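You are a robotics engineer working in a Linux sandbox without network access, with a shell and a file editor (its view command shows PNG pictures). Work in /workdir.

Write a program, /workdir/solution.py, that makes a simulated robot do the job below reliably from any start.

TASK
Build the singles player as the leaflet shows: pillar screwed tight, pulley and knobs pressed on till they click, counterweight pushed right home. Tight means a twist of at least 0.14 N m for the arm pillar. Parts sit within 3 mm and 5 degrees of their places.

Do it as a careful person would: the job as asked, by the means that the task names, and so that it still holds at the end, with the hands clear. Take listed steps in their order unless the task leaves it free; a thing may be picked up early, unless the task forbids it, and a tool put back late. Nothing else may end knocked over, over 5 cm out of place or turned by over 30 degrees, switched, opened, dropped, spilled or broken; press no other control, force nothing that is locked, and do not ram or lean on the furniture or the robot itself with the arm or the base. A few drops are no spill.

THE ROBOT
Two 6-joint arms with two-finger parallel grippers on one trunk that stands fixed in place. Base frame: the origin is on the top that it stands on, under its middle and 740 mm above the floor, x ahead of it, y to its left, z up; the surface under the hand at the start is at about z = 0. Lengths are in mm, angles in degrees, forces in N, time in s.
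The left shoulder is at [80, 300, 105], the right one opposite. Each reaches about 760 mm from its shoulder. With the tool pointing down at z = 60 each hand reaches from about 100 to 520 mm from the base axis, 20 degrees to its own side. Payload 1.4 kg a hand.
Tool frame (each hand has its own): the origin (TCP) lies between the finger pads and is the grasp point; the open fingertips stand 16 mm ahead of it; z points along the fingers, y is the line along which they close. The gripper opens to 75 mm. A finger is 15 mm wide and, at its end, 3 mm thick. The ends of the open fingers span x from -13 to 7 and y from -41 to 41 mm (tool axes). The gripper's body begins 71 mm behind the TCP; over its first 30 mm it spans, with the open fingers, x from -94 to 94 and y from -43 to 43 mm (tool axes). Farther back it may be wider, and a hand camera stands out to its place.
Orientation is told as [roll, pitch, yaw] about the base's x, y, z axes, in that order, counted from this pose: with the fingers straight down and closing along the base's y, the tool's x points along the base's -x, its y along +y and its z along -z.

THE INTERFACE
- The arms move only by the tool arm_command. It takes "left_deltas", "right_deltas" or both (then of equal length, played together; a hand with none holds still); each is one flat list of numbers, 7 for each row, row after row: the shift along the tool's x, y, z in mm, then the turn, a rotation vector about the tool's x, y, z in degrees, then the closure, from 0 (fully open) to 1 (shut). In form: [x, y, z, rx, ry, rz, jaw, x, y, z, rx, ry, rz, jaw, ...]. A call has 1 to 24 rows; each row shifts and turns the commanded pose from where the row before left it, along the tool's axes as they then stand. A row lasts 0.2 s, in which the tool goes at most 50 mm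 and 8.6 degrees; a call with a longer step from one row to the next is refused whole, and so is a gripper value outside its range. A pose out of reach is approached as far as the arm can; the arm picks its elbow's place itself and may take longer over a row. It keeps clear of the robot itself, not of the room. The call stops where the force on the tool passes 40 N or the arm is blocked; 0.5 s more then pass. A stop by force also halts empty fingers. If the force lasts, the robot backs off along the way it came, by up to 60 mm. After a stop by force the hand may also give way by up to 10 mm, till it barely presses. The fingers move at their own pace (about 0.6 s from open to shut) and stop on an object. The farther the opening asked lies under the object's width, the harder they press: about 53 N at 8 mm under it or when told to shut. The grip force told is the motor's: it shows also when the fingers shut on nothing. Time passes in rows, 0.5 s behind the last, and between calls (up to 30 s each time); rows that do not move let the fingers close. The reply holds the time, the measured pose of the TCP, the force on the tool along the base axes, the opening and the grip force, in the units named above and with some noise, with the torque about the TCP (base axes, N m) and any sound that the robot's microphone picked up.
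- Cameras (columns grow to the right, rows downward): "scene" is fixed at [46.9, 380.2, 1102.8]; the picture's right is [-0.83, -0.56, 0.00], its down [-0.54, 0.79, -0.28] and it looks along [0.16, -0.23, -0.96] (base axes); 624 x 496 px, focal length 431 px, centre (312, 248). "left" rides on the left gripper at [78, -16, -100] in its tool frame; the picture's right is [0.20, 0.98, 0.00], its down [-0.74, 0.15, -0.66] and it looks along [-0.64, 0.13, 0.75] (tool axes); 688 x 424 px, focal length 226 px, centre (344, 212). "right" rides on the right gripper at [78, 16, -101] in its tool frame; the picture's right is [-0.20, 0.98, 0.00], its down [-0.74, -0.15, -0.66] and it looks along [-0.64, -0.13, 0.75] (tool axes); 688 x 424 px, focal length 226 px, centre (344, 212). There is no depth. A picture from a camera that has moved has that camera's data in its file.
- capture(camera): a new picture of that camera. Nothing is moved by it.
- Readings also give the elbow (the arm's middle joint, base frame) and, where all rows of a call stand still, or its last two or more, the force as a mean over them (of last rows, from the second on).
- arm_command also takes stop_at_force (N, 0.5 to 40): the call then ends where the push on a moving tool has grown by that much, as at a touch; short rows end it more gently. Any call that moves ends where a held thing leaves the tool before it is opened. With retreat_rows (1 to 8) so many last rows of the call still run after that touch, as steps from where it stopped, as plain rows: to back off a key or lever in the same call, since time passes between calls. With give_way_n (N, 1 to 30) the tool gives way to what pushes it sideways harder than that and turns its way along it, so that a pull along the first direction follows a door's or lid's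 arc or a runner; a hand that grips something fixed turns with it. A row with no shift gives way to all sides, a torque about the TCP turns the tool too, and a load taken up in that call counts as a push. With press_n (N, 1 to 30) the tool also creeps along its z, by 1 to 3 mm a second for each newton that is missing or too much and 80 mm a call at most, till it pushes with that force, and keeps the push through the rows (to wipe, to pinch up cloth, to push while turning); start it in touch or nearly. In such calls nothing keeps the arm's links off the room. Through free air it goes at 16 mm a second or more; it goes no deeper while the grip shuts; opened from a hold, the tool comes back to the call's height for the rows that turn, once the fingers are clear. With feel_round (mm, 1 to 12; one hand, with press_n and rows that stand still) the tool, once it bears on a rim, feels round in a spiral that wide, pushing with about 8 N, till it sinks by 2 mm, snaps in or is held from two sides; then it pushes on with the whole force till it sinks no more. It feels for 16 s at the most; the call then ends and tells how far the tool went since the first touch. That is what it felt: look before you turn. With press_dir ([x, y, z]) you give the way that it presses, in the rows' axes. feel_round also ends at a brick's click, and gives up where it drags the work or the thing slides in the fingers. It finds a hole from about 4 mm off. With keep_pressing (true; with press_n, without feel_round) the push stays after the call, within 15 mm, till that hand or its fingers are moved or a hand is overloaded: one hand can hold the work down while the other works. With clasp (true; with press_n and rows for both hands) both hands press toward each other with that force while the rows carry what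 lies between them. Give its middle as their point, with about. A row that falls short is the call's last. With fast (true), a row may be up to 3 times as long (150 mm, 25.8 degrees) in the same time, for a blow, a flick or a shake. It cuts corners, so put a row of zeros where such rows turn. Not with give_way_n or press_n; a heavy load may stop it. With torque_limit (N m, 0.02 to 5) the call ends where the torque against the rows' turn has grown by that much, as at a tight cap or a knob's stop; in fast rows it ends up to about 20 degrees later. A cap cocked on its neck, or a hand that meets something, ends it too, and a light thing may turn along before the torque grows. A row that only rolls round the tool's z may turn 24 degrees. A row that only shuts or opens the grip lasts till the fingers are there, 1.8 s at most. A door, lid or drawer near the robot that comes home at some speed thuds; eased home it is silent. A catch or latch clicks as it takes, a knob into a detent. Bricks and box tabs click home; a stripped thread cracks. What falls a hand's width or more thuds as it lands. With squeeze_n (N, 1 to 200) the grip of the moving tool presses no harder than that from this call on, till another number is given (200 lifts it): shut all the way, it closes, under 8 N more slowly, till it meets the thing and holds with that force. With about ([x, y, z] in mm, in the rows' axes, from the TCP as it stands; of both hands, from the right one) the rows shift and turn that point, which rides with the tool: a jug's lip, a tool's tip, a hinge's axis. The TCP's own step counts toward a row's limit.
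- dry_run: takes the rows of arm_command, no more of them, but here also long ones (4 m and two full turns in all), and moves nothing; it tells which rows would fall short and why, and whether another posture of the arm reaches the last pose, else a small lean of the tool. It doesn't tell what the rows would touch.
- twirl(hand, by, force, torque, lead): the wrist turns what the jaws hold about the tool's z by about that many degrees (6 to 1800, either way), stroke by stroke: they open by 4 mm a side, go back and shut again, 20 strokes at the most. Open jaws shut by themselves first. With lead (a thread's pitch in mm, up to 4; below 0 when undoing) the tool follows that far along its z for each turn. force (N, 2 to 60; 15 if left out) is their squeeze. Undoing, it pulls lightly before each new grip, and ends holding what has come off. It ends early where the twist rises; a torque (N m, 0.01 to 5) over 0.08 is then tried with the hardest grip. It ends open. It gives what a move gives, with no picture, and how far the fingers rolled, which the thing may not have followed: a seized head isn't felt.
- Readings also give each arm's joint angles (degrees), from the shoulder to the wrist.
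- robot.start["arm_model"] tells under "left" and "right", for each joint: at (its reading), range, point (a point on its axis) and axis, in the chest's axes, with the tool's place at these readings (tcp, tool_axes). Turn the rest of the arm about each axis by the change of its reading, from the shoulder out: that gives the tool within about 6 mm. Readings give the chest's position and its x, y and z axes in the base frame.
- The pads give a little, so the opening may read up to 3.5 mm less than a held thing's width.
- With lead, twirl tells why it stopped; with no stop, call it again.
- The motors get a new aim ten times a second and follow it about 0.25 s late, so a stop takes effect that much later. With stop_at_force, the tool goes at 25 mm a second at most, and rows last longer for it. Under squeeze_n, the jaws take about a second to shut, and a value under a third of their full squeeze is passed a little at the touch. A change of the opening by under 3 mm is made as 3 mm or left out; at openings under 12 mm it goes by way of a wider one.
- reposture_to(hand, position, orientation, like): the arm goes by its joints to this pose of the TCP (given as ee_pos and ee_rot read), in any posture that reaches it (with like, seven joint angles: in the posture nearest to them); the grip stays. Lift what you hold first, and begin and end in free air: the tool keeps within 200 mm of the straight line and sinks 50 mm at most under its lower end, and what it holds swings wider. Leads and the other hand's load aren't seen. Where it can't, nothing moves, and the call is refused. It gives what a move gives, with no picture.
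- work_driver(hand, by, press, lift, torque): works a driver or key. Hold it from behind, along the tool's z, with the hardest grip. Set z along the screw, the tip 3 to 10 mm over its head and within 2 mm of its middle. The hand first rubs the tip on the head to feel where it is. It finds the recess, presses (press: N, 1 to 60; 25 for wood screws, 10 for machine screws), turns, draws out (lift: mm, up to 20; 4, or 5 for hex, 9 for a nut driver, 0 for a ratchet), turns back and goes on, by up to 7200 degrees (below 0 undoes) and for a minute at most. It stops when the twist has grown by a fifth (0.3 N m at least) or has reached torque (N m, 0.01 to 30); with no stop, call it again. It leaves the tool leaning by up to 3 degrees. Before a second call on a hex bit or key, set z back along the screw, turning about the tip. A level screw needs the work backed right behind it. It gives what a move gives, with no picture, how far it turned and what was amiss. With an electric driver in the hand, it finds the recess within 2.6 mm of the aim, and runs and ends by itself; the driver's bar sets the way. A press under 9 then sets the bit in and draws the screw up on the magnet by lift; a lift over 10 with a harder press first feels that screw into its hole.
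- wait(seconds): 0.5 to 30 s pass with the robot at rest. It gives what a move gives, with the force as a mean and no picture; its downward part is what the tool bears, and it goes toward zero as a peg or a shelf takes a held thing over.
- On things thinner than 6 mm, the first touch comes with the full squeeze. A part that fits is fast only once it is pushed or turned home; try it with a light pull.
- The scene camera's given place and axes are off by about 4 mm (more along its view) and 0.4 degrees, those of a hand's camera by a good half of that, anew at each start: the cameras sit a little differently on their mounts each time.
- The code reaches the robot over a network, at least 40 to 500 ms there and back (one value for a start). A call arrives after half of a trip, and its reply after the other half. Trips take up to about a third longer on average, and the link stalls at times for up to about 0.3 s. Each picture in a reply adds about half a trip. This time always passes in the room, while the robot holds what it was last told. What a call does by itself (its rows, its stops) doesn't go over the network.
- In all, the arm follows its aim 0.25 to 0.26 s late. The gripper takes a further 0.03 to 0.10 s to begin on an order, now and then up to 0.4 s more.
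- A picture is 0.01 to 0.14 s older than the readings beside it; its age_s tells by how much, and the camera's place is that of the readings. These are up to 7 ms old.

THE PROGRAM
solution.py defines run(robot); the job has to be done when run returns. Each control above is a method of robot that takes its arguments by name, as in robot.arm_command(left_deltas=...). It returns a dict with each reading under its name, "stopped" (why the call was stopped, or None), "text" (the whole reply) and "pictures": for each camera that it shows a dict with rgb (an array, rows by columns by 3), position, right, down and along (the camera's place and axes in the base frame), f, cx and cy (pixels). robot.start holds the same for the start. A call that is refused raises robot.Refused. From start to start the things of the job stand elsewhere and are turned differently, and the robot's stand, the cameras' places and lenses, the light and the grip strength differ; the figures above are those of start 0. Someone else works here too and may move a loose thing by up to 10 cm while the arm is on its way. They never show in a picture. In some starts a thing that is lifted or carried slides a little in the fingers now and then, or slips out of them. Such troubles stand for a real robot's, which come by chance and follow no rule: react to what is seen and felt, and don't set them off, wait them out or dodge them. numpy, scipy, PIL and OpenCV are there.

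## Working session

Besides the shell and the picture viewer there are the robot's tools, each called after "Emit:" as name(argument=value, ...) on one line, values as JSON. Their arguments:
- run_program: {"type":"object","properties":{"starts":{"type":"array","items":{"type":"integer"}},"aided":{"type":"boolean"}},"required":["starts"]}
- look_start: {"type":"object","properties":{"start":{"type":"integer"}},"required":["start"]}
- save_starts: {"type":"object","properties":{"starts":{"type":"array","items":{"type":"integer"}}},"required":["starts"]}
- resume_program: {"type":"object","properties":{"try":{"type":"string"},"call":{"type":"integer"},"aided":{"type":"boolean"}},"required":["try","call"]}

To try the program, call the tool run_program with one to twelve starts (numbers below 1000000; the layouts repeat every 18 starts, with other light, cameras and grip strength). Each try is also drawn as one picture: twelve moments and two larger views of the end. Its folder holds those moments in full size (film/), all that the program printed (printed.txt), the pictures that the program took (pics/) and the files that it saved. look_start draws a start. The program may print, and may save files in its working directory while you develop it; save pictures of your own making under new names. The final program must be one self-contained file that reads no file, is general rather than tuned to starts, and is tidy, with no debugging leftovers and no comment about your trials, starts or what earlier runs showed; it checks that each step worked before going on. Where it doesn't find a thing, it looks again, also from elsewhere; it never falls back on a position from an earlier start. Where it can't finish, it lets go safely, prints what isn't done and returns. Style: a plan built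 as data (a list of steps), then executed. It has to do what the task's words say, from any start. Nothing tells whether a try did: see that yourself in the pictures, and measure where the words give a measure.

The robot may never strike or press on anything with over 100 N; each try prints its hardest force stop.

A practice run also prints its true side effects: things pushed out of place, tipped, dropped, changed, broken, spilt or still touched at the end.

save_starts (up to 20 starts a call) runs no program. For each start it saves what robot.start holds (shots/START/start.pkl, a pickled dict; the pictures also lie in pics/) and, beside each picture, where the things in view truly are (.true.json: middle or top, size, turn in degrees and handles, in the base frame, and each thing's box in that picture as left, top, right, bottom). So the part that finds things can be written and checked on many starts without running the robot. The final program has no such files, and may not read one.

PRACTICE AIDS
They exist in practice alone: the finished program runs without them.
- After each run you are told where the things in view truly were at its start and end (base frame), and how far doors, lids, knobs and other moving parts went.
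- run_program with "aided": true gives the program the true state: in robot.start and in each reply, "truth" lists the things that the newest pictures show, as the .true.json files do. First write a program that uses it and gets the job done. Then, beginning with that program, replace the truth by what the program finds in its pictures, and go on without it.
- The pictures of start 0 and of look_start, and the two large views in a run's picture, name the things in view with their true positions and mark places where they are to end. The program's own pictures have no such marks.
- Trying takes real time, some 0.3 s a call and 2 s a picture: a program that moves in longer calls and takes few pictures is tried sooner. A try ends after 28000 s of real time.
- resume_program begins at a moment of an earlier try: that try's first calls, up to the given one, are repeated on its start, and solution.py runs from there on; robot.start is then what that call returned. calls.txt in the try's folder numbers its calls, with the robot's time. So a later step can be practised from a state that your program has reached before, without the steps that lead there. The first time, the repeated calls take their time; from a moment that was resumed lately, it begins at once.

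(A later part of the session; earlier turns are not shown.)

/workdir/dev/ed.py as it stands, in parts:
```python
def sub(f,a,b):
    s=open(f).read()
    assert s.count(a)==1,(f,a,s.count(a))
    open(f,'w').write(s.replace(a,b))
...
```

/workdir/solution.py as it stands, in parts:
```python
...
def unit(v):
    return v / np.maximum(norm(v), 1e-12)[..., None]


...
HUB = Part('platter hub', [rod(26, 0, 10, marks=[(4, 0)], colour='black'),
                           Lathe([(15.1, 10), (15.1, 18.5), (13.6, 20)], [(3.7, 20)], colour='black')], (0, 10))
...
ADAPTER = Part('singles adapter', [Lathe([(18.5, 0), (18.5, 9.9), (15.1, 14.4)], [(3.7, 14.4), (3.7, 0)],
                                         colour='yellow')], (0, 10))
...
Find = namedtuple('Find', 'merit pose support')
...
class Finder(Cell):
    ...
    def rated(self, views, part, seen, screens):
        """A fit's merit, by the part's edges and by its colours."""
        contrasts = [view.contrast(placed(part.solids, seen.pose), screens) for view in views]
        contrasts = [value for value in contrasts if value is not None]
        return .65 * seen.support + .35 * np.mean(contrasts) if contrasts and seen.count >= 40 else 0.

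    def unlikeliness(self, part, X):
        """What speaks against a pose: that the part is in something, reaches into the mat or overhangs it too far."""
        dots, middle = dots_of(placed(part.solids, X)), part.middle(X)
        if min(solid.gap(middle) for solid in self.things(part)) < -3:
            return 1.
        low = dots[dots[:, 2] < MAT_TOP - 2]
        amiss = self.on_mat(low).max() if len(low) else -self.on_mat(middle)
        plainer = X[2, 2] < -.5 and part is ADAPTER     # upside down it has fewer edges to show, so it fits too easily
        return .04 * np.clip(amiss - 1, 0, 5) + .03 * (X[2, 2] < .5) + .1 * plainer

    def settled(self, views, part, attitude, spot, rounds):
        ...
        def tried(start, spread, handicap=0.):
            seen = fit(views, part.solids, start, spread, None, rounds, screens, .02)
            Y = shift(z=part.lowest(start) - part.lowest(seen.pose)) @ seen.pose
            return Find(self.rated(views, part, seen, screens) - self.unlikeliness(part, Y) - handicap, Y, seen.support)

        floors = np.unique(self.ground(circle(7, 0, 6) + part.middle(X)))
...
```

```bash
cd /workdir; cat src/h_job.py
```

```text
# ---------------------------------------------------------------- taking parts and fitting them

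THREAD = 1080.      # how far the pillar turns till it is down
LAG = 8.            # the most that friction alone holds a sinking hand back


def lined_up(part, X, goal):
    """Of all the poses in which the part would look as at `goal`, the one nearest to X."""
    if part.two_faced and X[:3, 2] @ goal[:3, 2] < 0:
        goal = goal @ part.flip
    M = inv(goal) @ X
    yaw = heading((M[0, 0] + M[1, 1], M[1, 0] - M[0, 1]))
    return goal @ rz(np.round(yaw * part.folds / 360) * 360 / part.folds if part.folds else yaw)


def offset(part, X, goal):
    """How the part at X is shifted and turned from the goal, along the goal's axes."""
    return untwist(inv(goal) @ lined_up(part, goal, X))


class Builder(Finder):
    def __init__(self, robot):
        super().__init__(robot)
        self.taken = None       # the hold on the part in hand, as it was when the fingers shut
        self.held = None        # that hold as last seen
        self.fast = False       # whether the present step's part is known to be tight, or to go no further
        self.last_at = None     # where that part was last
        self.misled = []        # places where it was thought to be, but could not be seen or taken
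        self.shunned = []       # poses of the tool at which something went wrong

    @property
    def clicked(self):
        return self.sounds[-1:] in (['snap'], ['click'])

    @property
    def swung(self):
        """Whether the part in hand has turned in the fingers by more than the hand can safely make up for."""
        return norm(untwist(inv(self.taken.grip) @ self.held.grip)[3:]) > 25

    # Looking closely

    def inspect(self, view, part, screens=()):
        """Measures how the part sits in the fingers; it takes plain evidence to believe that it has slid or swung."""
        T = self.held.arm.tool(view.q)

        def refit(X, spread, about=T, rounds=COARSE, swell=.005):
            return fit([view], part.solids, X, spread, about, rounds, screens, swell)

        def better(old, new, by):
            return new if new.support * min(1, 1.1 * new.count / max(old.count, 1)) > old.support + by else old

        was = T @ inv(self.held.grip)
        seen = refit(was, (2, 1, 2, .1, .1, .1), T, COARSE if self.held is self.taken else COARSE[4:], .022)
        if part is TONE_ARM:        # the fingers hold its round pivot, so they don't set its turn
            for yaw in (0, -7, 7):
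                seen = better(seen, refit(was @ rz(yaw), (1.5, 1.5, 1.5, 1, 1, 4), was), .01)
            was = seen.pose
        seen = better(seen, refit(was, (8, 1.5, 8, .1, .1, .1)), .05)
        pivot = shift(*part.middle(inv(self.taken.grip)))
        starts = [seen.pose] + [T @ shift(z=slide) @ pivot @ ry(swing) @ inv(self.taken.grip @ pivot)
                                for slide in (0, 7) for swing in range(-60, 61, 20)]
        seen = better(seen, max((refit(X, (6, 1.5, 6, 2, 8, 2)) for X in starts), key=SUPPORT), .1)
        if seen.support < .25:
            raise Trouble(f'the {part.name} is not to be seen in the fingers')
        self.held = replace(self.held, grip=inv(seen.pose) @ T)
        return seen

    def sight_seat(self, view, step, screens):
        """The step's seat as this picture tells it. What has play is no guide to it, unless it bears the seat."""
        model, screens = list(PLINTH), list(screens)
        for done in self.built:
            solids = done.part.solids
            steady = len(solids) - done.part.swinging * ((done.part, step.part) != (TONE_ARM, WEIGHT))
            model += placed(solids[:steady], done.seat)
            screens += [solid.grown(2) for solid in placed(solids[steady:], self.plinth @ done.seat)]
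        about = self.plinth @ shift(*step.seat[:3, 3])
        seen = fit([view], model, self.plinth, (5, 5, 4, 1, 1, 1.5), about, screens=screens)
        if seen.support < .52:
            seen = max(seen, *(fit([view], model, shift(*way * 9) @ self.plinth, (6, 6, 4, 1, 1, 4), about, screens=screens)
                               for way in circle(1, 0, 6)), key=SUPPORT)
        if seen.support < .42:
            raise Adrift('the plinth is not where it was')
        if norm(move(seen.pose @ inv(self.plinth), about[:3, 3])[:2] - about[:2, 3]) > 3.5:
            self.plinth = levelled(seen.pose, PLINTH_TOP)
        return seen.pose @ step.seat

    def sight_both(self, step):
        """Sees the part in hand and its seat in one picture. Gives the tool's pose that would seat it, and the seat."""
        arm, part = self.held.arm, step.part
        view = self.look(arm)
        self.inspect(view, part, placed(PLINTH, self.plinth) + self.assembly())
        seat = self.sight_seat(view, step, placed(self.load(part), arm.tool()))
        return self.aim_for(part, seat), seat

    def check(self, step, arm):
        """Looks at the part on its post or in its socket. Gives its pose and its seat's."""
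        part, view = step.part, self.look(arm)
        seat = self.sight_seat(view, step, placed(part.solids, self.loose[part]))
        screens = placed(PLINTH[:1] + placed(self.assembly(), inv(self.plinth)), seat @ inv(step.seat))
        finds = []
        for short in np.arange(0, step.travel, 4):
            seen = fit([view], part.solids, seat @ shift(z=short), (.8, .8, 4, 1, 1, 3), seat @ shift(z=short),
                       screens=screens, swell=.01)
            possible = offset(part, seen.pose, seat)[2] > -5
            finds.append(Find(self.rated([view], part, seen, screens) * possible, seen.pose, seen.support))
        merit, X, _ = max(finds, key=MERIT)
        if merit < .42:
            raise Astray(f'the {part.name} is not in its place')
        self.loose[part] = self.plinth @ step.seat @ inv(seat) @ X
        return X, seat

    # Taking and putting

    def load(self, part):
        return placed(part.solids, inv(self.held.grip))

    def aim_for(self, part, X):
        """The tool's pose that brings the held part to X, or to a pose as good."""
        arm, grip = self.held.arm, self.held.grip
        return lined_up(part, arm.tool() @ inv(grip), X) @ grip

    def proud(self, part):
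        """How far the fingertips reach below the held part: it is let go that far above its seat."""
        T = self.held.arm.tool()
        return np.clip(part.lowest(T @ inv(self.held.grip)) - move(T, BLADE)[:, 2].min() + 1, 0, 4)

    def reach(self, arm, T, load=()):
        q = arm.solve(T, .5)
        if q is None:
            raise Trouble(f'the {arm.name} arm cannot reach there')
        self.park(self.other(arm))
        self.travel(arm, q, load)

    def hover(self, hold, height=HOVER):
        """Brings the open hand over a hold."""
        hold.arm.jaw = hold.opening
        self.reach(hold.arm, shift(z=height) @ hold.tool)

    def descend(self, arm, goal):
        """Lines the open fingers up over a part and lowers them round it.

        If they are held up on the way they go no further: an arm that leans on an edge springs down as it slips off.
        """
        def above():
            return (arm.tool() - goal)[2, 3]

        arm.settle(shift(z=above()) @ goal, 2.5)
        arm.glide(shift(z=12) @ goal, 12)
        if above() < 12 + LAG:
            arm.glide(goal, 5)
        for _ in range(3):
            if 4 < above() < LAG:
                arm.nudge(shift(z=2) @ goal)
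        if above() > 4:
            raise Trouble('the fingers have come down on something')

    def withdraw(self, arm, height=HOVER):
        """Lifts the hand straight up, as far as it can; at the end of its reach it draws in as it rises."""
        paths = (arm.straight(shift(z=height * share) @ arm.tool(), step=12) for share in (1, .7, .4))
        return arm.drive(next(filter(None, paths), None) or joint_path(arm, [arm.q, raised(arm, arm.q, height)], 12, 3))

    def grasp(self, part, hold):
        """Shuts the fingers on the part; if they meet something wider, such as its cradle, they try higher up."""
        arm = hold.arm
        self.descend(arm, hold.tool)
        for lift in (0, 3, 5):
            goal = shift(z=lift) @ hold.tool
            arm.settle(goal, 1.3)
            if (arm.tool() - goal)[2, 3] > part.band[1] / 4:
                break
            miss = untwist(inv(goal) @ arm.tool())
            arm.grip(0, squeeze_n=200)
            if arm.width < hold.width - 5:
                break
            if arm.width < hold.width + 2.5:
                self.taken = self.held = replace(hold, grip=hold.grip @ shift(miss[0], 0, miss[2]))
                del self.loose[part]
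                return
            arm.grip(hold.opening)
        raise Trouble(f'the {part.name} is not rightly between the fingers')

    def side_views(self, part, hold):
        """A picture with the hand turned aside, if the part lies where one picture can't tell its height and slant."""
        arm, X = hold.arm, hold.pose
        for angle in () if self.lies_low(part, X) and self.off_edge(part, X, 3) else (50, -50):
            q = arm.solve(shift(z=HOVER + 15) @ hold.tool @ rz(angle))
            if q is not None and self.room(arm, q, self.obstacles(arm, parked=True), 10) >= 10:
                with suppress(Trouble):
                    self.reach(arm, arm.tool(q))
                    return [self.look(arm)]
        return []

    def pick(self, step, hold):
        """Takes the part up, unless a close look shows that it lies otherwise than was planned for."""
        arm, part = hold.arm, step.part
        was, views = self.loose[part], self.side_views(part, hold)
        self.hover(hold)
        self.study([*views, self.look(arm)], part)
        change = offset(part, self.loose[part], was)
        followed = change * np.repeat((1, not hold.sweep), 3)       # wide open fingers have to stay level
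        hold = replace(hold, pose=was @ twist(followed) @ inv(was) @ hold.pose)
        if norm(change[:3]) > 9 or norm(change[3:]) > 11 or not Planner(self, step).fits(hold, .3):
            return False
        self.grasp(part, hold)
        if not self.withdraw(arm):
            raise Trouble(f'the {part.name} did not come up')
        self.inspect(self.look(arm), part)
        return True

    def let_go(self, part, X):
        """Opens the fingers and draws the hand back, leaving the part at X."""
        arm, width = self.held.arm, self.held.width
        self.loose[part], self.taken, self.held = X, None, None
        arm.grip(width + SLACK)
        self.withdraw(arm)

    def put_down(self, part, hold):
        arm = hold.arm
        self.reach(arm, shift(z=HOVER) @ hold.tool, self.load(part))
        self.inspect(self.look(arm), part)
        goal = self.aim_for(part, hold.pose)
        if self.swung or not arm.straight(shift(z=6) @ goal) or arm.solve(goal) is None:
            goal = hold.tool
        arm.glide(shift(z=6) @ goal, 12)
        arm.settle(shift(z=6) @ goal, 1.5)
        arm.push(goal, -UP, 3, 3)
        arm.ease()
        X = arm.tool() @ inv(self.held.grip)
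        self.let_go(part, self.laid(part, untilted(squared(part, X) if X[2, 2] < .7 else X), part.middle(X)))
        self.study([self.look(arm)], part)

    # Fitting

    def offer(self, step, aside):
        """Brings the part to just short of where it first touches. Gives the tool's goal and the way to it."""
        arm = self.held.arm
        goal, seat = self.sight_both(step)
        if self.swung:
            raise Trouble(f'the {step.part.name} has swung in the fingers')
        way, aside = -seat[:3, 2], shift(*seat[:3, :2] @ aside)
        arm.glide(shift(*-way * (step.travel + 8.5)) @ aside @ goal, 6)
        arm.creep(aside @ goal, way, step.travel + 4.5)
        return aside @ self.sight_both(step)[0], way

    def enter(self, step, goal, way):
        """Lets the part find its post or socket under a light push. Gives how far it stays short of its seat."""
        arm = self.held.arm
        free = arm.creep(goal, way, step.travel - 2.5)
        if step.how == 'squeeze':       # turning the hand now would shake the weight off the tube's end
            if free:
                arm.creep(goal, way, step.stiff + 1.5)
            arm.push(shift(*(goal - arm.tool())[:3, 3] - way * (step.stiff - 3)) @ arm.tool(), way, 3.5)
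            arm.ease()
            return (self.sight_both(step)[0] - arm.tool())[:3, 3] @ way
        short = arm.push(goal, way, 4) if free else step.travel
        if short > (step.travel + step.stiff) / 2:
            arm.ease()
            arm.send([arm.aim] * 3, press_n=8, press_dir=(way @ arm.tool()[:3, :3]).tolist(), feel_round=9)
            arm.recentre()
            short = arm.push(goal, way, 4)
        return short

    def press(self, step, goal, way):
        """Pushes the part home. Gives how far it stays short."""
        return 0. if self.clicked else self.held.arm.push(goal, way, step.force, 9 if step.how == 'click' else 2)

    def insert(self, step):
        """Sets the part in hand, which is near its seat, on its post or into its socket and lets it go."""
        arm, part = self.held.arm, step.part
        for aside in ((0, 0), (0, 0), (0, 1.5), (0, -1.5), (1.5, 0), (-1.5, 0)):
            goal, way = self.offer(step, aside)
            short = self.enter(step, goal, way)
            entered = short < (step.travel + step.stiff + self.proud(part)) / 2 and arm.off_line(goal, way) < 7
            if entered and (step.how in ('press', 'click') or step.how == 'slip' and short > 1.5):
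                short = self.press(step, goal, way)
                entered = short < (4 + self.proud(part) if step.how == 'slip' else step.travel - 4)
            arm.ease()
            if entered and arm.off_line(goal, way) < 9:
                return self.let_go(part, self.plinth @ step.seat @ shift(z=max(short, 0)))
            arm.glide(shift(*-way * (step.travel + 8 - short)) @ arm.tool(), 4, 0 * way)
        if part.blind and self.taken.pose[2, 2] < .5:       # as it lay, one end may have been taken for the other
            self.taken, self.held = (replace(hold, pose=hold.pose @ part.flip, grip=inv(part.flip) @ hold.grip)
                                     for hold in (self.taken, self.held))
        raise Trouble(f'the {part.name} does not go on')

    def reseat(self, step):
        """Takes hold of a part that is not quite in its seat, and pushes it home or sets it on anew.

        Tells whether a second look showed that it needs neither.
        """
        part, hold = step.part, self.seating(step)
        self.hover(hold, step.travel + STANDOFF)
        X, seat = self.check(step, hold.arm)
        if self.known_fast(step) and self.sits_right(step, X, seat):
            return True
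        self.grasp(part, replace(hold, pose=lined_up(part, hold.pose, X)))
        _, _, short, _, _, yaw = offset(part, X, seat)
        askew = part is TONE_ARM and abs(yaw) > 2.5       # its tube lies on the rest or beside it
        if not askew:
            short = self.press(step, self.aim_for(part, seat), -seat[:3, 2])
            hold.arm.ease()
        self.fast = short < 1 and not askew
        if askew or step.how == 'slip' and short > 2 + self.proud(part) or step.how == 'click' and not self.clicked:
            self.withdraw(hold.arm, step.travel + 8 - max(short, 0))
            self.insert(step)
        else:
            self.let_go(part, self.plinth @ step.seat @ shift(z=max(short, 0)))
        return False

    def stroke(self, hold, seat, span, squeeze, torque, pace):
        """Grips the pillar and turns it by the span, or till the twist rises by that torque. Gives how far it got."""
        arm = hold.arm
        arc = [arm.solve(seat @ rz(-angle) @ hold.grip, .3) for angle in np.linspace(0, span, int(span / pace) + 1)]
        if any(q is None for q in arc):
            raise Trouble(f'the {arm.name} arm cannot turn there')
        arm.settle(seat @ hold.grip, 1.5)
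        arm.grip(0, squeeze_n=squeeze)
        if abs(arm.width - hold.width + 1) > 4:
            raise Trouble('the pillar is not between the fingers')
        stopped = not arm.drive(arc[1:], arm.strain_for(-3 * UP, arm.q), torque_limit=torque)
        back = np.argmin(norm(np.array(arc) - arm.q))
        arm.ease()
        arm.grip(hold.width + 8, squeeze_n=200)
        arm.drive(arc[back::-1][::int(8 / pace)] + arc[:1])
        return back * span / (len(arc) - 1), stopped

    def screw(self, step):
        """Runs the pillar down with a light grip, tightens it with a firm one, and tries whether it is tight."""
        stroke = Planner(self, step).strokes()
        hold, span, turned, self.fast = stroke[0], 10 * (len(stroke) - 1), 0, False
        self.hover(hold, 24)
        seat = shift(z=3) @ self.check(step, hold.arm)[1]
        self.descend(hold.arm, seat @ hold.grip)
        while not self.fast and turned < 2 * THREAD:
            angle, stopped = self.stroke(hold, seat, span, 15, .1, 8)
            turned += max(angle, 30)
            if stopped or turned > THREAD + 60:
                turned += self.stroke(hold, seat, min(span, 45), 200, .3, 2.5)[0]
                angle, stopped = self.stroke(hold, seat, min(span, 25), 200, .17, 2.5)
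                self.fast = stopped and angle < 15
        hold.arm.grip(hold.width + SLACK)
        self.withdraw(hold.arm)

    def squeeze(self, step):
        """Pushes the weight home between the fingers, the other one bearing on the tone arm's pivot."""
        part = step.part
        planned = np.clip(offset(part, self.loose[part], self.plinth @ step.seat)[2], 0, step.travel - 2)
        hold = Planner(self, step, self.shunned).pinch(planned)
        arm = hold.arm
        self.hover(hold, 30)
        X, seat = self.check(step, arm)
        short, home = offset(part, X, seat)[2], PIVOT_TO_WEIGHT + WEIGHT_LENGTH

        def astride(gap):
            return seat @ shift(z=(gap + planned) / 2) @ hold.grip

        self.descend(arm, astride(short))
        arm.settle(astride(short), 1.3)
        for gap in np.linspace(short, 0, 5)[1:]:
            arm.jaw = home + gap - 2
            arm.glide(astride(gap), 3, np.zeros(3))
        arm.grip(0, squeeze_n=45)
        self.fast = abs(arm.width - home + 1.5) < 2.5
        arm.grip(home + SLACK, squeeze_n=200)
        self.withdraw(arm)

    # The course of a step

    def seating(self, step):
        planner = Planner(self, step, self.shunned)
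        return planner.match(planner.seatings())[0]

    def on_post(self, step, X):
        miss = offset(step.part, X, self.plinth @ step.seat)
        return norm(miss[:2]) < 5 and -4 < miss[2] < step.travel + 1 and norm(miss[3:5]) < 8

    def known_fast(self, step):
        return self.clicked if step.how == 'click' else self.fast

    def sits_right(self, step, X, seat):
        _, _, short, _, _, yaw = offset(step.part, X, seat)
        return abs(yaw) < 3.5 and (short < 3 if self.known_fast(step) else short < 2 and step.how in ('slip', 'press'))

    def bring(self, step):
        """Carries the part to its seat, or to where it can be taken in a way that suits the seat."""
        part = step.part
        take, put, final = Planner(self, step, self.shunned).next_carry(self.loose[part])
        if not self.pick(step, take):
            return
        self.fast = False
        if final:
            self.reach(put.arm, put.pose @ shift(z=step.travel + STANDOFF) @ put.grip, self.load(part))
            self.insert(step)
        else:
            self.put_down(part, put)

    def finish(self, step):
        """Checks the part in its seat and does what it still needs. Tells whether it needed nothing."""
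        place = step.part.middle(self.plinth @ step.seat)
        arm = min(self.arms, key=lambda arm: norm(arm.tool()[:3, 3] - place))
        if norm(arm.tool()[:3, 3] - place) > 110:
            hold = self.seating(step)
            arm = hold.arm
            self.hover(hold, max(HOVER, step.travel + STANDOFF))
        remedy = {'screw': self.screw, 'squeeze': self.squeeze}.get(step.how, self.reseat)
        return self.sits_right(step, *self.check(step, arm)) or bool(remedy(step))

    def recover(self, step, trouble):
        """Gets the hands free again after trouble; a part that is still held goes back to where it was."""
        part = step.part
        arm = max(self.arms, key=lambda arm: abs(arm.q - PARKED).max())
        lying = part in self.loose and not self.on_post(step, self.loose[part])
        if not isinstance(trouble, Astray):
            self.shunned.append(arm.tool())
        elif lying:
            self.misled.append(self.last_at)
        if isinstance(trouble, Astray) or lying and len(self.shunned) > 1:
            self.loose.pop(part, None)
        if self.held and abs(arm.width - self.held.width) > 7:
            self.last_at, self.taken, self.held = arm.tool()[:3, 3], None, None
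            if norm(self.last_at - (self.plinth @ step.seat)[:3, 3]) < 70:
                self.loose[part] = self.plinth @ step.seat
        if not self.held:
            arm.grip(max(arm.width + SLACK * SNUG, arm.jaw), squeeze_n=200)
        if arm.tool()[2, 3] < 140 and not self.withdraw(arm) and arm.stopped:
            raise Trouble(f'the {arm.name} arm was stopped as it drew back')
        if isinstance(trouble, Adrift):
            self.refind_plinth()
        if self.held:
            self.put_down(part, Planner(self, step).way_out(self.taken))

    def advance(self, step):
        """Does the next thing that the step needs. Tells whether the step is done."""
        part = step.part
        if part not in self.loose:
            mirages = [a for a, b in itertools.combinations(self.misled, 2) if norm(a - b) < 40]
            self.seek([part], None if mirages else self.last_at, mirages=mirages)
        if part not in self.loose:
            self.loose = {}
            self.seek([other for other in PARTS if all(other is not done.part for done in self.built)])
        if part not in self.loose:
            raise Astray(f'the {part.name} is nowhere to be seen')
        self.last_at = part.middle(self.loose[part])
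        if self.on_post(step, self.loose[part]):
            return self.finish(step)
        self.bring(step)
        return False

    def carry_out(self, step):
        """Works at a step till it is done; it gives up after too much trouble, or the same trouble too often."""
        troubles, pending = [], None
        self.fast, self.last_at, self.misled, self.shunned = False, None, [], []
        self.sounds.clear()
        for _ in range(32):
            try:
                if pending:
                    self.recover(step, pending)
                    if troubles.count(str(pending)) > 5:
                        break
                pending = None
                if self.advance(step):
                    del self.loose[step.part]
                    self.built.append(step)
                    return
            except Trouble as trouble:
                troubles, pending = [*troubles, str(trouble)], trouble
        raise Trouble(troubles[-1] if troubles else f'the {step.part.name} does not seat')

    def prepare(self):
        self.get_bearings()
        self.calibrate()
        self.seek(PARTS, known=self.views)

    def clear_hands(self):
        """Sets down what may still be held, and draws both arms back."""
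        if self.held:
            arm = self.held.arm
            with suppress(Trouble):
                arm.push(shift(z=-arm.tool()[2, 3]) @ arm.tool(), -UP, 3)
            arm.grip(self.held.opening)
            self.withdraw(arm)
        for arm in self.arms:
            with suppress(Trouble):
                self.park(arm)


def run(robot):
    builder = Builder(robot)
    try:
        builder.prepare()
        for step in PLAN:
            builder.carry_out(step)
    except (Trouble, robot.Refused) as trouble:
        left = ', '.join(step.part.name for step in PLAN if step not in builder.built)
        print(f'Stopped, as {trouble}. Not fitted: {left}.')
    if builder.leaflet is not None:
        builder.clear_hands()
```

```bash
cd /workdir; sed -n 1,118p src/f_find.py; echo ......; sed -n 196,264p src/f_find.py
```

```text
# ---------------------------------------------------------------- finding the loose parts

SEARCH_ORDER = [PLATTER, TONE_ARM, HUB, ADAPTER, IDLER, BEARING, VOLUME_KNOB, SPEED_KNOB, PULLEY, REST, WEIGHT, PILLAR]
Pattern = namedtuple('Pattern', 'ways steps levels colours weights')
Find = namedtuple('Find', 'merit pose support')
MERIT = attrgetter('merit')
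PLAUSIBLE, SURE = .56, .77      # merits of a find


def samples(solids, heights):
    """Points at these heights in the solids, which count for their colours, and round them, which count against."""
    dots = dots_of(solids)
    spans = (np.arange(low - 8, high + 8, 2.) for low, high in zip(dots.min(0)[:2], dots.max(0)))
    grid = np.array(list(itertools.product(*spans, heights)))
    gaps = np.array([solid.gap(grid) for solid in solids])
    colours = np.array([NAMES.index(solid.colour) for solid in solids])[gaps.argmin(0)]
    zones, present, rows = ((gaps.min(0) < -1, 1), (abs(gaps.min(0) - 5.5) < 2, -.7)), np.unique(colours), []
    for colour, (where, weight) in itertools.product(present, zones):
        points = np.random.default_rng(0).permutation(grid[where & (colours == colour)])[:80]
        rows += [(*point, colour, weight / len(points) / len(present)) for point in points]
    rows = np.array(rows)
    return rows[:, :3], rows[:, 3].astype(int), rows[:, 4]


class Chart:
    """The colours that the pictures agree on, on a grid at two heights over the ground."""
    PITCH, LEVELS = 2.5, (4., 12.)

    def __init__(self, cell, views, spots):
        self.corner = spots.min(0)[:2] - 110
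        counts = ((np.ptp(spots, axis=0)[:2] + 220) / self.PITCH).astype(int)
        flat = self.corner + self.PITCH * np.moveaxis(np.indices(counts), 0, -1)
        floor = np.dstack([flat, cell.ground(np.dstack([flat, 0 * flat[..., 0]]))])
        self.points = np.array([floor + level * UP for level in self.LEVELS])
        points, screens = self.points.reshape(-1, 3), cell.fixtures()
        votes = np.zeros((len(points), len(NAMES)), np.float32)
        on_table = (abs(points[:, 1] - cell.mat[1, 3]) < TABLE_END) & (points[:, 0] > -55)
        for view in views:
            near = np.flatnonzero(on_table & (norm(points - view.eye) < 600))
            near = near[view.sees(points[near], screens)]
            u, v = view.pixels(points[near]).round().astype(int).T
            votes[near, view.names[v, u]] += np.square(300 / norm(points[near] - view.eye))
        self.shares = (votes @ LIKENESS / (votes.sum(1, keepdims=True) + .1)).reshape(*self.points.shape[:3], -1)

    def blank(self, solids):
        """Wipes out what these solids account for."""
        for solid in solids:
            near = norm(self.points - solid.centre) < solid.radius + 4
            near[near] = solid.gap(self.points[near]) < 4
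            self.shares[near] = 0

    def pattern(self, part, attitude):
        """The part's samples as steps on the grid, for each of its turns."""
        X = shift(*-part.middle(attitude)[:2], -part.lowest(attitude)) @ attitude
        points, colours, weights = samples(placed(part.solids, X), self.LEVELS)
        turns = [rz(yaw) for yaw in part.yaws(attitude, 5 if part.folds else 15)]
        steps = np.array([np.round(move(T, points)[:, :2] / self.PITCH) for T in turns]).astype(int)
        return Pattern([T @ attitude for T in turns], steps, np.searchsorted(self.LEVELS, points[:, 2]), colours, weights)

    def rough_match(self, pattern):
        """How well the pattern matches at each cell, on average over its turns."""
        reach, match = abs(pattern.steps).max(), 0
        for level, colour in set(zip(pattern.levels, pattern.colours)):
            own = (pattern.levels == level) & (pattern.colours == colour)
            kernel = np.zeros((2 * reach + 1,) * 2, np.float32)
            np.add.at(kernel, tuple(np.moveaxis(pattern.steps[:, own] + reach, -1, 0)), pattern.weights[own])
            match += cv2.filter2D(self.shares[level, ..., colour], -1, kernel, borderType=cv2.BORDER_CONSTANT)
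        return match / len(pattern.ways)

    def best_turns(self, pattern, cells):
        """The turns of the pattern that match best at any of these cells, as (score, attitude, spot)."""
        at = np.clip(cells[:, None] + pattern.steps[:, None], 0, np.array(self.shares.shape[1:3]) - 1)
        scores = self.shares[pattern.levels, at[..., 0], at[..., 1], pattern.colours] @ pattern.weights
        best = scores.max(1)
        tops = [k for k in np.argsort(-best) if best[k] >= max(best[k - 1], best[(k + 1) % len(best)])][:3]
        return [(best[k], pattern.ways[k], self.corner + self.PITCH * cells[scores[k].argmax()]) for k in tops]

    def guesses(self, part):
        """The likeliest places of the part, each as a list of the attitudes and spots to try there."""
        patterns = [self.pattern(part, attitude) for attitude in part.attitudes()]
        match = np.max([self.rough_match(pattern) for pattern in patterns], axis=0)
        peaks = np.argwhere((match == cv2.dilate(match, np.ones((11, 11)))) & (match > max(.02, .3 * match.max())))
        around, places = np.array(list(itertools.product(range(-3, 4), repeat=2))), []
        for peak in sorted(peaks, key=lambda peak: -match[tuple(peak)])[:30]:
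            options = [option for pattern in patterns for option in self.best_turns(pattern, peak + around)]
            top = max(score for score, _, _ in options)
            places.append((top, [(way, spot) for score, way, spot in options if score > .7 * top]))
        return [options for top, options in sorted(places, key=lambda place: -place[0]) if top > .1]


class Finder(Cell):
    def open_spots(self):
        """A grid over the table, where a part might lie."""
        spots = np.array(list(itertools.product(range(-50, 560, 30), range(-570, 571, 30), [0.])))
        spots += np.c_[0 * spots[:, 0], self.mat[1, 3] + 0 * spots[:, 0], 0 * spots[:, 0]]
        spots[:, 2] = self.ground(spots) + 10
        return spots[np.min([solid.gap(spots) for solid in self.fixtures()], axis=0) > 6]

    def clearness(self, arm, q, spots):
        """How well the arm's camera shows each spot from that posture, from 0 to 1."""
        camera = arm.tool(q) @ arm.mount
        rays = unmove(camera, spots)
        steep = (camera[2, 3] - spots[:, 2]) / norm(rays)
        worth = self.in_frame(camera, spots) * np.minimum(330 / norm(rays) * np.minimum(steep + .3, 1), 1) ** 3
        seen = np.flatnonzero(worth > .1)
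        for solid in [*placed(PLINTH[:1], self.plinth), *MAST, *arm.body(q)[1][:2], self.other(arm).body(PARKED)[1][0]]:
            worth[seen] *= ~solid.hides(camera[:3, 3], spots[seen], 8)
        return worth

    def survey(self, spots, known=()):
        """Takes pictures till each spot has been seen well from two places, counting the known ones."""
        lack = 1.3 - sum(self.clearness(view.arm, view.q, spots) for view in known) * np.ones(len(spots))
        offers = [(arm, q, self.clearness(arm, q, spots)) for arm in self.arms for q, _ in self.lookouts(arm)]
        obstacles, chosen = {arm: self.obstacles(arm, parked=True) for arm in self.arms}, []
        while len(chosen) < 14:
            gains = [np.minimum(worth, np.maximum(lack, 0)) @ np.maximum(lack, 0) for _, _, worth in offers]
......
        return sorted(showing, key=lambda view: norm(view.eye - point))[:4]

    def find(self, part, views, chart, hint=None):
        """The best of the fits at the places that the chart suggests; the weight is first looked for in its cradle."""
        best, places = Find(0., None, 0.), chart.guesses(part)
        cradle = [(levelled(self.mat, 0) @ ry(90), move(self.mat, CRADLE[0].centre))]
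        for place in [cradle] * (part is WEIGHT) + places:
            nearest = self.nearest_views(views, part.middle(self.laid(part, *place[0])))
            found = max((self.settled(nearest, part, *guess, COARSE[2:6]) for guess in place), key=MERIT)
            best = max(best, found._replace(merit=found.merit - .12 * (len(nearest) < 2)), key=MERIT)
            if best.merit > (PLAUSIBLE if place is cradle else SURE):
                return best
        starts = [place[0] for place in places[:4]] + [(way, hint) for way in part.attitudes()[:2] if hint is not None]
        for X in (self.laid(part, *start) for start in starts if best.merit < PLAUSIBLE + .1):
            nearest = self.nearest_views(views, part.middle(X) + 40 * UP)
            best = max(best, self.perched(nearest, part, self.by_colour(nearest, part, X), (6, 6, 6, 6, 6, 8)), key=MERIT)
        return best

    def seek(self, parts, around=None, known=(), mirages=()):
        """Looks for these parts, the large ones first: round the given point, and then all over the table.

        Mirages are places that are known to deceive.
        """
        for reach in [160] * (around is not None) + [None]:
            spots = self.open_spots()
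            spots = spots[norm(spots - around * (1, 1, 0)) < reach] if reach else spots
            views, known = [*known, *self.survey(spots, known)], ()
            chart = Chart(self, views, spots)
            chart.blank([solid for part, X in self.loose.items() for solid in placed(part.solids, X)])
            chart.blank([rod(40, 0, 80, at=shift(*spot[:2])) for spot in mirages])
            for part in sorted(parts, key=SEARCH_ORDER.index):
                merit, X, _ = self.find(part, views, chart, around)
                if merit > PLAUSIBLE:
                    self.loose[part] = X
                    chart.blank(placed(part.solids, X))
            parts = [part for part in parts if part not in self.loose]
            if not parts:
                break

    def right_way_round(self, view, part, X):
        """X, or X turned end for end if the picture plainly shows on which end the part's blind bore opens."""
        for pose, other in itertools.permutations((X, X @ part.flip)):
            darkness = view.darkness(pose, self.things(part))
            if darkness is not None and abs(darkness - .15) > .08:
                return pose if darkness > .15 else other
        return X

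    def study(self, views, part):
        """Corrects a loose part's pose by close pictures; the worse it fits, the more widely it is tried."""
        X = self.loose[part]
        attitude, spot = untilted(X), part.middle(X)
        best = self.settled(views, part, attitude, spot, COARSE)
        if not self.lies_low(part, X):
            best = max(best, self.perched(views, part, X, (5, 5, 2.5, 3, 3, 5)), key=MERIT)
        if best.merit < SURE:
            best = max(best, *(self.settled(views, part, attitude, spot + way, FINE[1:]) for way in circle(3.5, 0, 6)),
                       key=MERIT)
        for ways, wanted in (([attitude], 1 if part is REST else SURE - .04), (part.attitudes(), SURE - .08)):
            if best.merit < wanted:
                rival = max((self.settled(views, part, rz(yaw) @ way, spot, COARSE)
                             for way in ways for yaw in part.yaws(way, 30)), key=MERIT)
                end_for_end = part is REST and rival.pose[:3, 2] @ best.pose[:3, 2] < -.5
                best = rival if rival.merit > best.merit + (.05 if end_for_end else .02) else best
        screens = self.things(part)
        seen = fit(views[-1:], part.solids, best.pose, (2, 2, .2, .1, .1, 2), None, FINE[1:], screens, .02)
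        merit = self.rated(views[-1:], part, seen, screens) - .02
        if merit < PLAUSIBLE and (seen.support < .6 or merit < .4):        # shiny metal shows little colour
            raise Astray(f'the {part.name} is not where it was')
        self.loose[part] = self.right_way_round(views[-1], part, seen.pose) if part.blind else seen.pose
```

```bash
cd /workdir; cat dev/hb1.py; echo ------; cat dev/hb2.py; echo -----; cat dev/recon.py; echo ----; cat dev/ed.py; echo; cat build.sh; sed -n 1,151p src/b_kit.py
```

```text
from recon import *
run, s = sys.argv[1], int(sys.argv[2])
c, get, ns = recon(run, s)
print('plinth', c.plinth[:3, 3], 'mat', c.mat[:3, 3])
ang = lambda X: round(angle_between(X[:3, 2], UP))
def both(views, spot, label):
    F = [c.settled(views, HUB, way, spot, COARSE) for way in (EYE, ry(180))]
    print(label, *[f'{f.merit:.2f} sup {f.support:.2f} tilt {ang(f.pose)} at {HUB.middle(f.pose).round()} |' for f in F])
survey = [n for n in ns[19:] if n < 140]
V = c.views + [get(n) for n in survey]
spot = np.array([181., 326, 15])
both(c.nearest_views(V, spot), spot, 'survey')
for grp in sys.argv[3:]:
    g = [int(x) for x in grp.split(',')]
    both([get(n, 63) for n in g], spot, grp)
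if s == 304:
    spot = np.array([333., 454, 34])
    for g in ([253], [261], [265], [273], [277], [261, 265]):
        views = [get(n, 63) for n in g]
        F = [c.settled(views, HUB, rz(yaw) @ ry(90), spot, COARSE) for yaw in range(0, 360, 30)]
        b = max(F, key=MERIT); o = max((f for f in F if f.pose[:3, 2] @ b.pose[:3, 2] < -.8), key=MERIT)
        print(g, *[f'{f.merit:.2f} sup {f.support:.2f} axis {f.pose[:3,2].round(2)} facing {unit(views[-1].eye - spot) @ f.pose[:3,2]:.2f} at {HUB.middle(f.pose).round()}|' for f in (b, o)])
------
from pv import *
import re, glob
runs = sorted(f.split('/')[-2] for r in sys.argv[1:] for f in glob.glob(f'/workdir/runs/{r}_*/data.pkl'))
for run in runs:
    try: c, get, out, d = views_of(run)
    except Exception as e: print(run, 'skip', repr(e)[:60]); continue
    c.__class__ = Builder
    log = open(f'/workdir/runs/{run}/log.txt').read()
    first = min(d['cks'])
    for part, word in ((HUB, 'hub'), (ADAPTER, 'adapter')):
        if part not in c.loose: continue
        p = part.middle(c.loose.pop(part)); row = []
        m = re.search(r'\[(\d+) t\d+\] study %s .*? at \[([^\]]*)\]' % word, log)
        ns = [n for n in sorted(out) if n <= first]
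        groups = [(c.nearest_views([get(n) for n in ns[6:]], p), p)]

        for views, p in groups:
            a, b = (c.settled(views, part, way, p, COARSE) for way in (EYE, ry(180)))
            row.append(f'up {a.merit:.2f} down {b.merit + .1 * (part is ADAPTER):.2f} d {a.merit - b.merit - .1 * (part is ADAPTER):+.2f} face {np.mean([unit(v.eye - p)[2] for v in views]):.2f}')
        print(run, int(run.split('start')[1]) % 18, word, ' | '.join(row), flush=True)
-----
"""Rebuilds the views and the calibration of a clean (unlogged) try from its pictures."""
import sys, glob, json, pickle, os
sys.path.insert(0, '/workdir/dev')
from solh import *
def recon(run, start):
    num = lambda f: int(f.split('/')[-1].split('_')[0])
    files = {num(f): f for f in sorted(glob.glob(f'/workdir/runs/{run}/pics/*.png'), key=num) if num(f)}
    class Fake:
        Refused = Exception
        def capture(s, camera):
            f = s.file
            return dict(pictures={camera: dict({k: np.array(v) for k, v in json.load(open(f[:-3] + 'json')).items()}, rgb=cv2.imread(f)[..., ::-1].copy())})
    r = Fake(); r.start = pickle.load(open(f'/workdir/shots/{start}/start.pkl', 'rb'))
    c = Builder(r)
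    def get(n, width=OPEN):
        r.file = f = files[n]; name = f.split('_')[-1][:-4]
        if name == 'scene': return c.overview()
        arm = c.arms[name == 'right']
        T = camera_pose({k: np.array(v) for k, v in json.load(open(f[:-3] + 'json')).items()})
        arm.q, arm.width = arm.joints(T @ inv(arm.rated_mount)), width
        c.other(arm).q = PARKED.copy()
        return c.look(arm)
    ns = list(files)
    c.views = [get(n) for n in ns[:6]]; scene = get(ns[6])
    c.views += [get(n) for n in ns[7:19]]
    cachefile = f'/workdir/dev/recon_{run}.pkl'
    if os.path.exists(cachefile):
        c.mat, c.plinth, c.leaflet, d = pickle.load(open(cachefile, 'rb'))
        for a, (e, m) in zip(c.arms, d): a.errors, a.mount = e, m
        for v in c.views: v.arm.aim_view(v)
    else:
        views = [*c.views[:6], scene]
        c.mat = c.find_flat(views, MAT, ['table'], MAT_TOP, (25, 70, 4), (0,))
        c.plinth = c.find_flat(views, PLINTH, GROUND, PLINTH_TOP, (30, 30, 20), (0, 60, 120))
        c.find_leaflet(views); c.work_out_errors()
        pickle.dump((c.mat, c.plinth, c.leaflet, [(a.errors, a.mount) for a in c.arms]), open(cachefile, 'wb'))
    return c, get, ns
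----
def sub(f,a,b):
    s=open(f).read()
    assert s.count(a)==1,(f,a,s.count(a))
    open(f,'w').write(s.replace(a,b))
A,B,C,D,E,F,G,H=['/workdir/src/'+n+'.py' for n in 'a_geom b_kit c_sight d_arm e_cell f_find g_plan h_job'.split()]
L='/workdir/dev/log.py'

#!/bin/bash
# usage: build.sh [dev add-on files]
cd /workdir; cat src/[a-z]_*.py > dev/sol.py; cat dev/sol.py "$@" > solution.py; cat dev/sol.py dev/hook.py > dev/solh.py; python3 -m py_compile solution.py; wc -l dev/sol.py


# ---------------------------------------------------------------- the kit and the leaflet's steps

MAT_TOP, CRADLE_BED, PLINTH_TOP = 8., 11., 46.
TABLE_END = 600.    # how far the table reaches to either side of the mat's middle
SPINDLE, IDLER_POST, MOTOR = shift(-38.1, 5.1), shift(-68.8, 36), shift(-87.2, 54.4)
STUD, SOCKET = shift(100.3, 58.3), shift(100.4, -32)
VOLUME_SHAFT, SPEED_SHAFT = shift(45, -84.1), shift(-112.2, -86.3)


def rod(radius, z0, z1, **more):
    return Lathe([(radius, z0), (radius, z1)], **more)


def ring(radius, bore, height, **more):
    return rod(radius, 0, height, bore=bore, marks=[(bore, 0), (bore, height)], **more)


def frame(x, y, z):
    return loop([(x, y, z), (-x, y, z), (-x, -y, z), (x, -y, z)])


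def fork(x, y, top, gap, floor):
    """A black bar with a slot across its top."""
    outline = [(x, 0), (x, top), (gap, top), (gap, floor), (-gap, floor), (-gap, top), (-x, top), (-x, 0)]
    front, back = ([(a, side, z) for a, z in outline] for side in (y, -y))
    blocks = ((-x, x), (0, floor), [*loop(front), *loop(back), *zip(front, back)]), *(
        ((side * gap, side * x), (floor, top), []) for side in (1, -1))
    return [Solid(list(itertools.product(xs, (-y, y), zs)), lines=lines, colour='black') for xs, zs, lines in blocks]


PLINTH = [Box((-135, -107.9, -30.4), (135, 107.9, 0), 7.5, step=3, colour='brown'),
          rod(3.5, 0, 46.5, at=SPINDLE), rod(3, 0, 18.3, at=IDLER_POST),
          rod(2.5, 0, 12.5, at=MOTOR), rod(7.6, 0, 1, at=MOTOR),
          rod(4.1, 0, 12.8, at=STUD), rod(16, 0, 1.1, at=STUD),
          rod(3, 0, 9.9, at=VOLUME_SHAFT), rod(3, 0, 10, at=SPEED_SHAFT),
          Box((-12.2, -10.25, 0), (12.2, 10.25, 11.7), 2, frame(8.4, 6.3, 11.7), at=SOCKET)]
MAT = [Box((-155, -410, -8), (155, 410, 0), 20, step=6, colour='blue')]
CRADLE = [Box((-14, -15, 0), (14, 15, 6), at=shift(y=-275))]
LEAFLET = [Solid([(x, y, z) for x, z in ((0, 0), (135, 265), (193, 0)) for y in (-210, 210)], colour='white')]
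TABLE = Box((-70, -900, -40), (900, 900, 0), step=100)
MAST = [rod(49, 0, 45), rod(38, 45, 115), Solid(np.vstack([circle(24, 100, 8), circle(30, 650, 8) - (190, 0, 0)]))]
FOOT_PLATES = [Box((6, y - 114, 0), (103, y + 114, 12), step=100) for y in (300, -300)]


@dataclass(eq=False)
class Part:
    """A loose part. Its own frame has z along its bore or post, and its foot at z = 0."""
    name: str
    solids: list            # the fingers take the first of them
    band: tuple             # the stretch of z where they may take it
    folds: int = 0          # how many ways round it fits; 0 for any
    sides: tuple = ()       # if it is not round: the turns about z from which it can be taken
    two_faced: bool = False  # the same either way up
    blind: bool = False     # little but the mouth of its bore tells its foot from its top
    spare: float = 1.7      # how far the fingertips stay above its underside
    shallowest: float = 14.  # how far short of its axis the TCP may stay; on what is round the tips must pass it
    swinging: int = 0       # how many of its last solids shift with the play that it has when it is built in

    @property
    def flip(self):
        """Turns it end for end."""
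        return shift(z=2 * self.solids[0].middle[2]) @ rx(180)

    def width(self, side):
        return np.ptp(move(rz(-side), self.solids[0].corners)[:, 1])

    def lowest(self, X):
        return min(move(X @ solid.at, solid.corners)[:, 2].min() for solid in self.solids)

    def middle(self, X):
        return move(X, self.solids[0].middle)

    def yaws(self, attitude, step):
        """The turns about the upright, so far apart, that make a difference to the part in that attitude."""
        if abs(attitude[2, 2]) < .5:
            return range(0, 180 if self.two_faced else 360, step)
        return range(0, 360 // self.folds if self.folds else 1, step)

    def attitudes(self):
        """The ways in which it may come to rest, upright first."""
        ways = [EYE, ry(90)] + [ry(180)] * (not self.two_faced) + [ry(-90), rx(90)] * bool(self.folds)
        extents = [np.ptp(dots_of(placed(self.solids, way)), axis=0) for way in ways]
        return [way for way, size in zip(ways, extents) if way is EYE or size[2] < 2 * size.min()]


ALONG_TUBE = shift(0, 0, 12) @ rx(-90)
PIVOT_TO_WEIGHT, WEIGHT_LENGTH = 27., 18.3      # the first from the pivot's front to the seated weight's
BEARING = Part('brass bearing', [Lathe([(13.45, 0), (13.9, .45), (13.9, 9.55), (13.45, 10)], [(3.9, 0), (3.9, 10)],
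                                       colour='yellow')], (0, 10), two_faced=True)
HUB = Part('platter hub', [rod(26, 0, 10, marks=[(4, 0)], colour='black'),
                           Lathe([(15.1, 10), (15.1, 18.5), (13.6, 20)], [(3.7, 20)], colour='black')], (0, 10))
PULLEY = Part('motor pulley', [Lathe([(8, 0), (8, 14.85), (7.25, 16)], [(3.3, 0)], colour='yellow')], (0, 16),
              blind=True)
IDLER = Part('idler wheel', [rod(17, 0, 17.2, marks=[(3.8, 0), (3.8, 17.2)], colour='orange')], (0, 17),
             two_faced=True)
PLATTER = Part('spoked platter', [ring(24.9, 15.7, 10, colour='grey'), ring(86, 64.6, 10, colour='grey'),
                                  *(Box((24, -7.5, 1), (64.6, 7.5, 9), step=2.5, at=rz(a), colour='grey')
                                    for a in (45, 135, 225, 315))],
               (0, 10), folds=4, sides=(0, 90, 180, 270), two_faced=True, swinging=4)
ADAPTER = Part('singles adapter', [Lathe([(18.5, 0), (18.5, 9.9), (15.1, 14.4)], [(3.7, 14.4), (3.7, 0)],
                                         colour='yellow')], (0, 10))
PILLAR = Part('arm pillar', [Lathe([(13.2, 0), (13.2, 29), (12.2, 30)], [(4.5, 0)], colour='grey'),
                             Lathe([(3, 30), (3, 52.7), (1.8, 54)], colour='grey')], (6, 30))
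REST = Part('arm rest', fork(7.8, 5.7, 48, 5.6, 39.2), (18, 39), folds=2, sides=(0, 90, 180, 270), shallowest=17)
TONE_ARM = Part('tone arm', [rod(11.9, 0, 22, marks=[(4, 22)], colour='black'),
                             rod(4.55, -124.8, -8, at=ALONG_TUBE, colour='grey'),
                             rod(7, 10, 15.6, at=ALONG_TUBE, colour='black'),
                             rod(4.3, 15.6, 41.1, at=ALONG_TUBE, colour='grey'),
                             Box((-8.9, -156.3, 13), (8.9, -124.8, 16.6), colour='black'),
                             Box((-6.4, -154.2, 0), (6.4, -133.5, 13), colour='red'),
                             Box((8.9, -146.4, 14.6), (21.1, -141.7, 15.8), colour='black')],
                (0, 22), folds=1, sides=(90, 270, 65, 115, 245, 295), swinging=6)
WEIGHT = Part('counterweight', [rod(11.6, 0, WEIGHT_LENGTH, marks=[(5.3, 0), (5.3, WEIGHT_LENGTH)], colour='black')],
              (0, 18), two_faced=True, spare=6.7, swinging=1)
VOLUME_KNOB = Part('volume knob', [Lathe([(14.25, 0), (14.25, 16.8), (13.05, 18)], [(4, 0)], colour='cream')],
                   (2.5, 18), blind=True)
SPEED_KNOB = Part('speed knob', [Lathe([(10.25, 0), (10.25, 16.8), (9, 18)], [(4, 0)], colour='red')],
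                  (2.5, 18), blind=True)


@dataclass(eq=False)
class Step:
    part: Part
    how: str            # 'slip' on, 'press' on, 'click' on, 'screw' on, or 'squeeze' on from behind
    seat: np.ndarray    # where it ends, in the plinth's frame
    travel: float       # how far it slides along its own z from the first touch to its seat
    stiff: float = 0.   # the last stretch of that way, which takes more than a light push

    @property
    def force(self):
        """The most that it may take to push the part to its seat."""
        return 30 if self.how in ('press', 'click') else 12


PLAN = [
    Step(BEARING, 'press', SPINDLE, 46.5, 39),
    Step(HUB, 'slip', SPINDLE @ shift(z=10), 36.5),
    Step(PULLEY, 'click', MOTOR @ shift(z=2), 10.5, 3.5),
    Step(IDLER, 'slip', IDLER_POST, 18.3),
    Step(PLATTER, 'slip', SPINDLE @ shift(z=20), 10),
    Step(ADAPTER, 'slip', SPINDLE @ shift(z=30), 16.5),
    Step(PILLAR, 'screw', STUD @ shift(z=2), 10.8, 4.2),
    Step(REST, 'slip', SOCKET, 11.7),
    Step(TONE_ARM, 'slip', STUD @ shift(z=32), 24),
    Step(WEIGHT, 'squeeze', STUD @ shift(z=32) @ ALONG_TUBE @ shift(z=15.6), 25.7, 19),
    Step(VOLUME_KNOB, 'click', VOLUME_SHAFT @ shift(z=1), 9, 2.5),
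    Step(SPEED_KNOB, 'click', SPEED_SHAFT @ shift(z=1), 9, 2.5),
]
PARTS = [step.part for step in PLAN]
```

```bash
cd /workdir; cp -r src dev/src_042; cd dev; python3 - <<'E'
from ed import *
sub(F, '''    def unlikeliness(self, part, X):
        """What speaks against a pose: that the part is in something, reaches into the mat or overhangs it too far."""
''', '''    def unlikeliness(self, views, part, X):
        """What speaks against a pose: that the part is in something, reaches into the mat or overhangs it too far.

        An underside with fewer edges than the top fits too easily, so it takes more to believe that it is in view.
        """
''')
sub(F, '''        plainer = X[2, 2] < -.5 and part is ADAPTER     # upside down it has fewer edges to show, so it fits too easily
''', '''        plainer = part in (HUB, ADAPTER) and sum(unit(middle - view.eye) @ X[:3, 2] - .3 for view in views) > 0
''')
sub(F, '''            return Find(self.rated(views, part, seen, screens) - self.unlikeliness(part, Y) - handicap, Y, seen.support)
''', '''            doubt = self.unlikeliness(views, part, Y) + handicap
            return Find(self.rated(views, part, seen, screens) - doubt, Y, seen.support)
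''')
E
grep -n "unlikeliness" /workdir/src/*.py /workdir/dev/log.py /workdir/dev/hook.py; cd /workdir; ./build.sh; cp dev/clean_042.py solution.py; cd dev; export OMP_NUM_THREADS=1 OPENBLAS_NUM_THREADS=1; time python3 hb1.py 043_start304 304 231 234 231,234
```

```text
/workdir/src/f_find.py:147:    def unlikeliness(self, views, part, X):
/workdir/src/f_find.py:167:            doubt = self.unlikeliness(views, part, Y) + handicap
2298 dev/sol.py
plinth [340.82 261.77  46.  ] mat [354.34 260.43   8.  ]
survey 0.57 sup 0.42 tilt 11 at [184. 328.  10.] | 0.42 sup 0.36 tilt 180 at [184. 328.  15.] |
231 0.43 sup 0.23 tilt 23 at [179. 325.  15.] | 0.49 sup 0.47 tilt 180 at [184. 330.  15.] |
234 0.61 sup 0.46 tilt 10 at [182. 327.   9.] | 0.61 sup 0.60 tilt 180 at [182. 327.  15.] |
231,234 0.57 sup 0.42 tilt 10 at [182. 327.  10.] | 0.43 sup 0.37 tilt 180 at [182. 327.  15.] |
[253] 0.60 sup 0.51 axis [-0.67  0.75  0.  ] facing 0.93 at [337. 449.  34.]| 0.55 sup 0.57 axis [ 0.68 -0.73  0.  ] facing -0.93 at [337. 449.  34.]|
[261] 0.62 sup 0.65 axis [-0.68  0.73  0.  ] facing -0.57 at [337. 452.  34.]| 0.50 sup 0.33 axis [ 0.68 -0.73 -0.  ] facing 0.57 at [337. 452.  34.]|
[265] 0.63 sup 0.54 axis [-0.67  0.74  0.  ] facing 0.93 at [336. 451.  34.]| 0.57 sup 0.60 axis [ 0.68 -0.74  0.  ] facing -0.93 at [336. 452.  34.]|
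[273] 0.64 sup 0.68 axis [-0.68  0.73  0.  ] facing -0.56 at [338. 453.  34.]| 0.50 sup 0.33 axis [ 0.68 -0.73 -0.  ] facing 0.56 at [338. 452.  34.]|
[277] 0.63 sup 0.53 axis [-0.67  0.74  0.  ] facing 0.93 at [336. 452.  34.]| 0.57 sup 0.60 axis [ 0.68 -0.74  0.  ] facing -0.93 at [336. 452.  34.]|
[261, 265] 0.59 sup 0.47 axis [-0.69  0.72  0.  ] facing 0.93 at [337. 451.  34.]| 0.51 sup 0.35 axis [ 0.72 -0.7   0.  ] facing -0.94 at [337. 451.  34.]|
real	0m8.552s
user	0m7.921s
sys	0m0.448s
```

```bash
cd /workdir; ls runs/043_start304/pics | tail -30; sed -n 225,285p runs/043_start304/calls.txt | cut -c1-170
```

```text
356_left.json
356_left.png
360_left.json
360_left.png
368_left.json
368_left.png
372_left.json
372_left.png
379_left.json
379_left.png
384_left.json
384_left.png
391_left.json
391_left.png
395_left.json
395_left.png
403_left.json
403_left.png
407_left.json
407_left.png
414_left.json
414_left.png
419_left.json
419_left.png
426_left.json
426_left.png
430_left.json
430_left.png
438_left.json
438_left.png
225 435.9 s capture
226 437.1 s dry_run
227 442.6 s arm_command
228 447.8 s arm_command
229 448.0 s capture
230 450.7 s dry_run
231 451.6 s dry_run
232 452.1 s dry_run
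233 453.0 s dry_run
234 458.6 s arm_command
235 463.8 s arm_command
236 464.0 s capture
237 465.1 s dry_run
238 470.7 s arm_command
239 475.8 s arm_command
240 476.0 s capture
241 478.7 s dry_run
242 479.5 s dry_run
243 480.1 s dry_run
244 481.0 s dry_run
245 486.5 s arm_command
246 491.6 s arm_command
247 491.8 s capture
248 493.0 s dry_run
249 498.5 s arm_command
250 503.6 s arm_command
251 503.8 s capture
252 506.4 s dry_run
253 507.3 s dry_run
254 507.9 s dry_run
255 508.8 s dry_run
256 514.3 s arm_command
257 519.4 s arm_command
258 519.6 s capture
259 520.8 s dry_run
260 526.3 s arm_command
261 531.4 s arm_command
262 531.6 s capture
263 534.3 s dry_run
264 535.1 s dry_run
265 535.7 s dry_run
266 536.5 s dry_run
267 542.1 s arm_command
268 547.2 s arm_command
269 547.4 s capture
270 548.6 s dry_run
271 554.1 s arm_command
272 559.2 s arm_command
273 559.4 s capture
274 562.1 s dry_run
275 562.9 s dry_run
276 563.5 s dry_run
277 564.4 s dry_run
278 569.9 s arm_command
279 575.0 s arm_command
280 575.2 s capture
281 576.4 s dry_run
282 581.9 s arm_command
283 587.0 s arm_command
284 587.2 s capture
285 589.8 s dry_run
```

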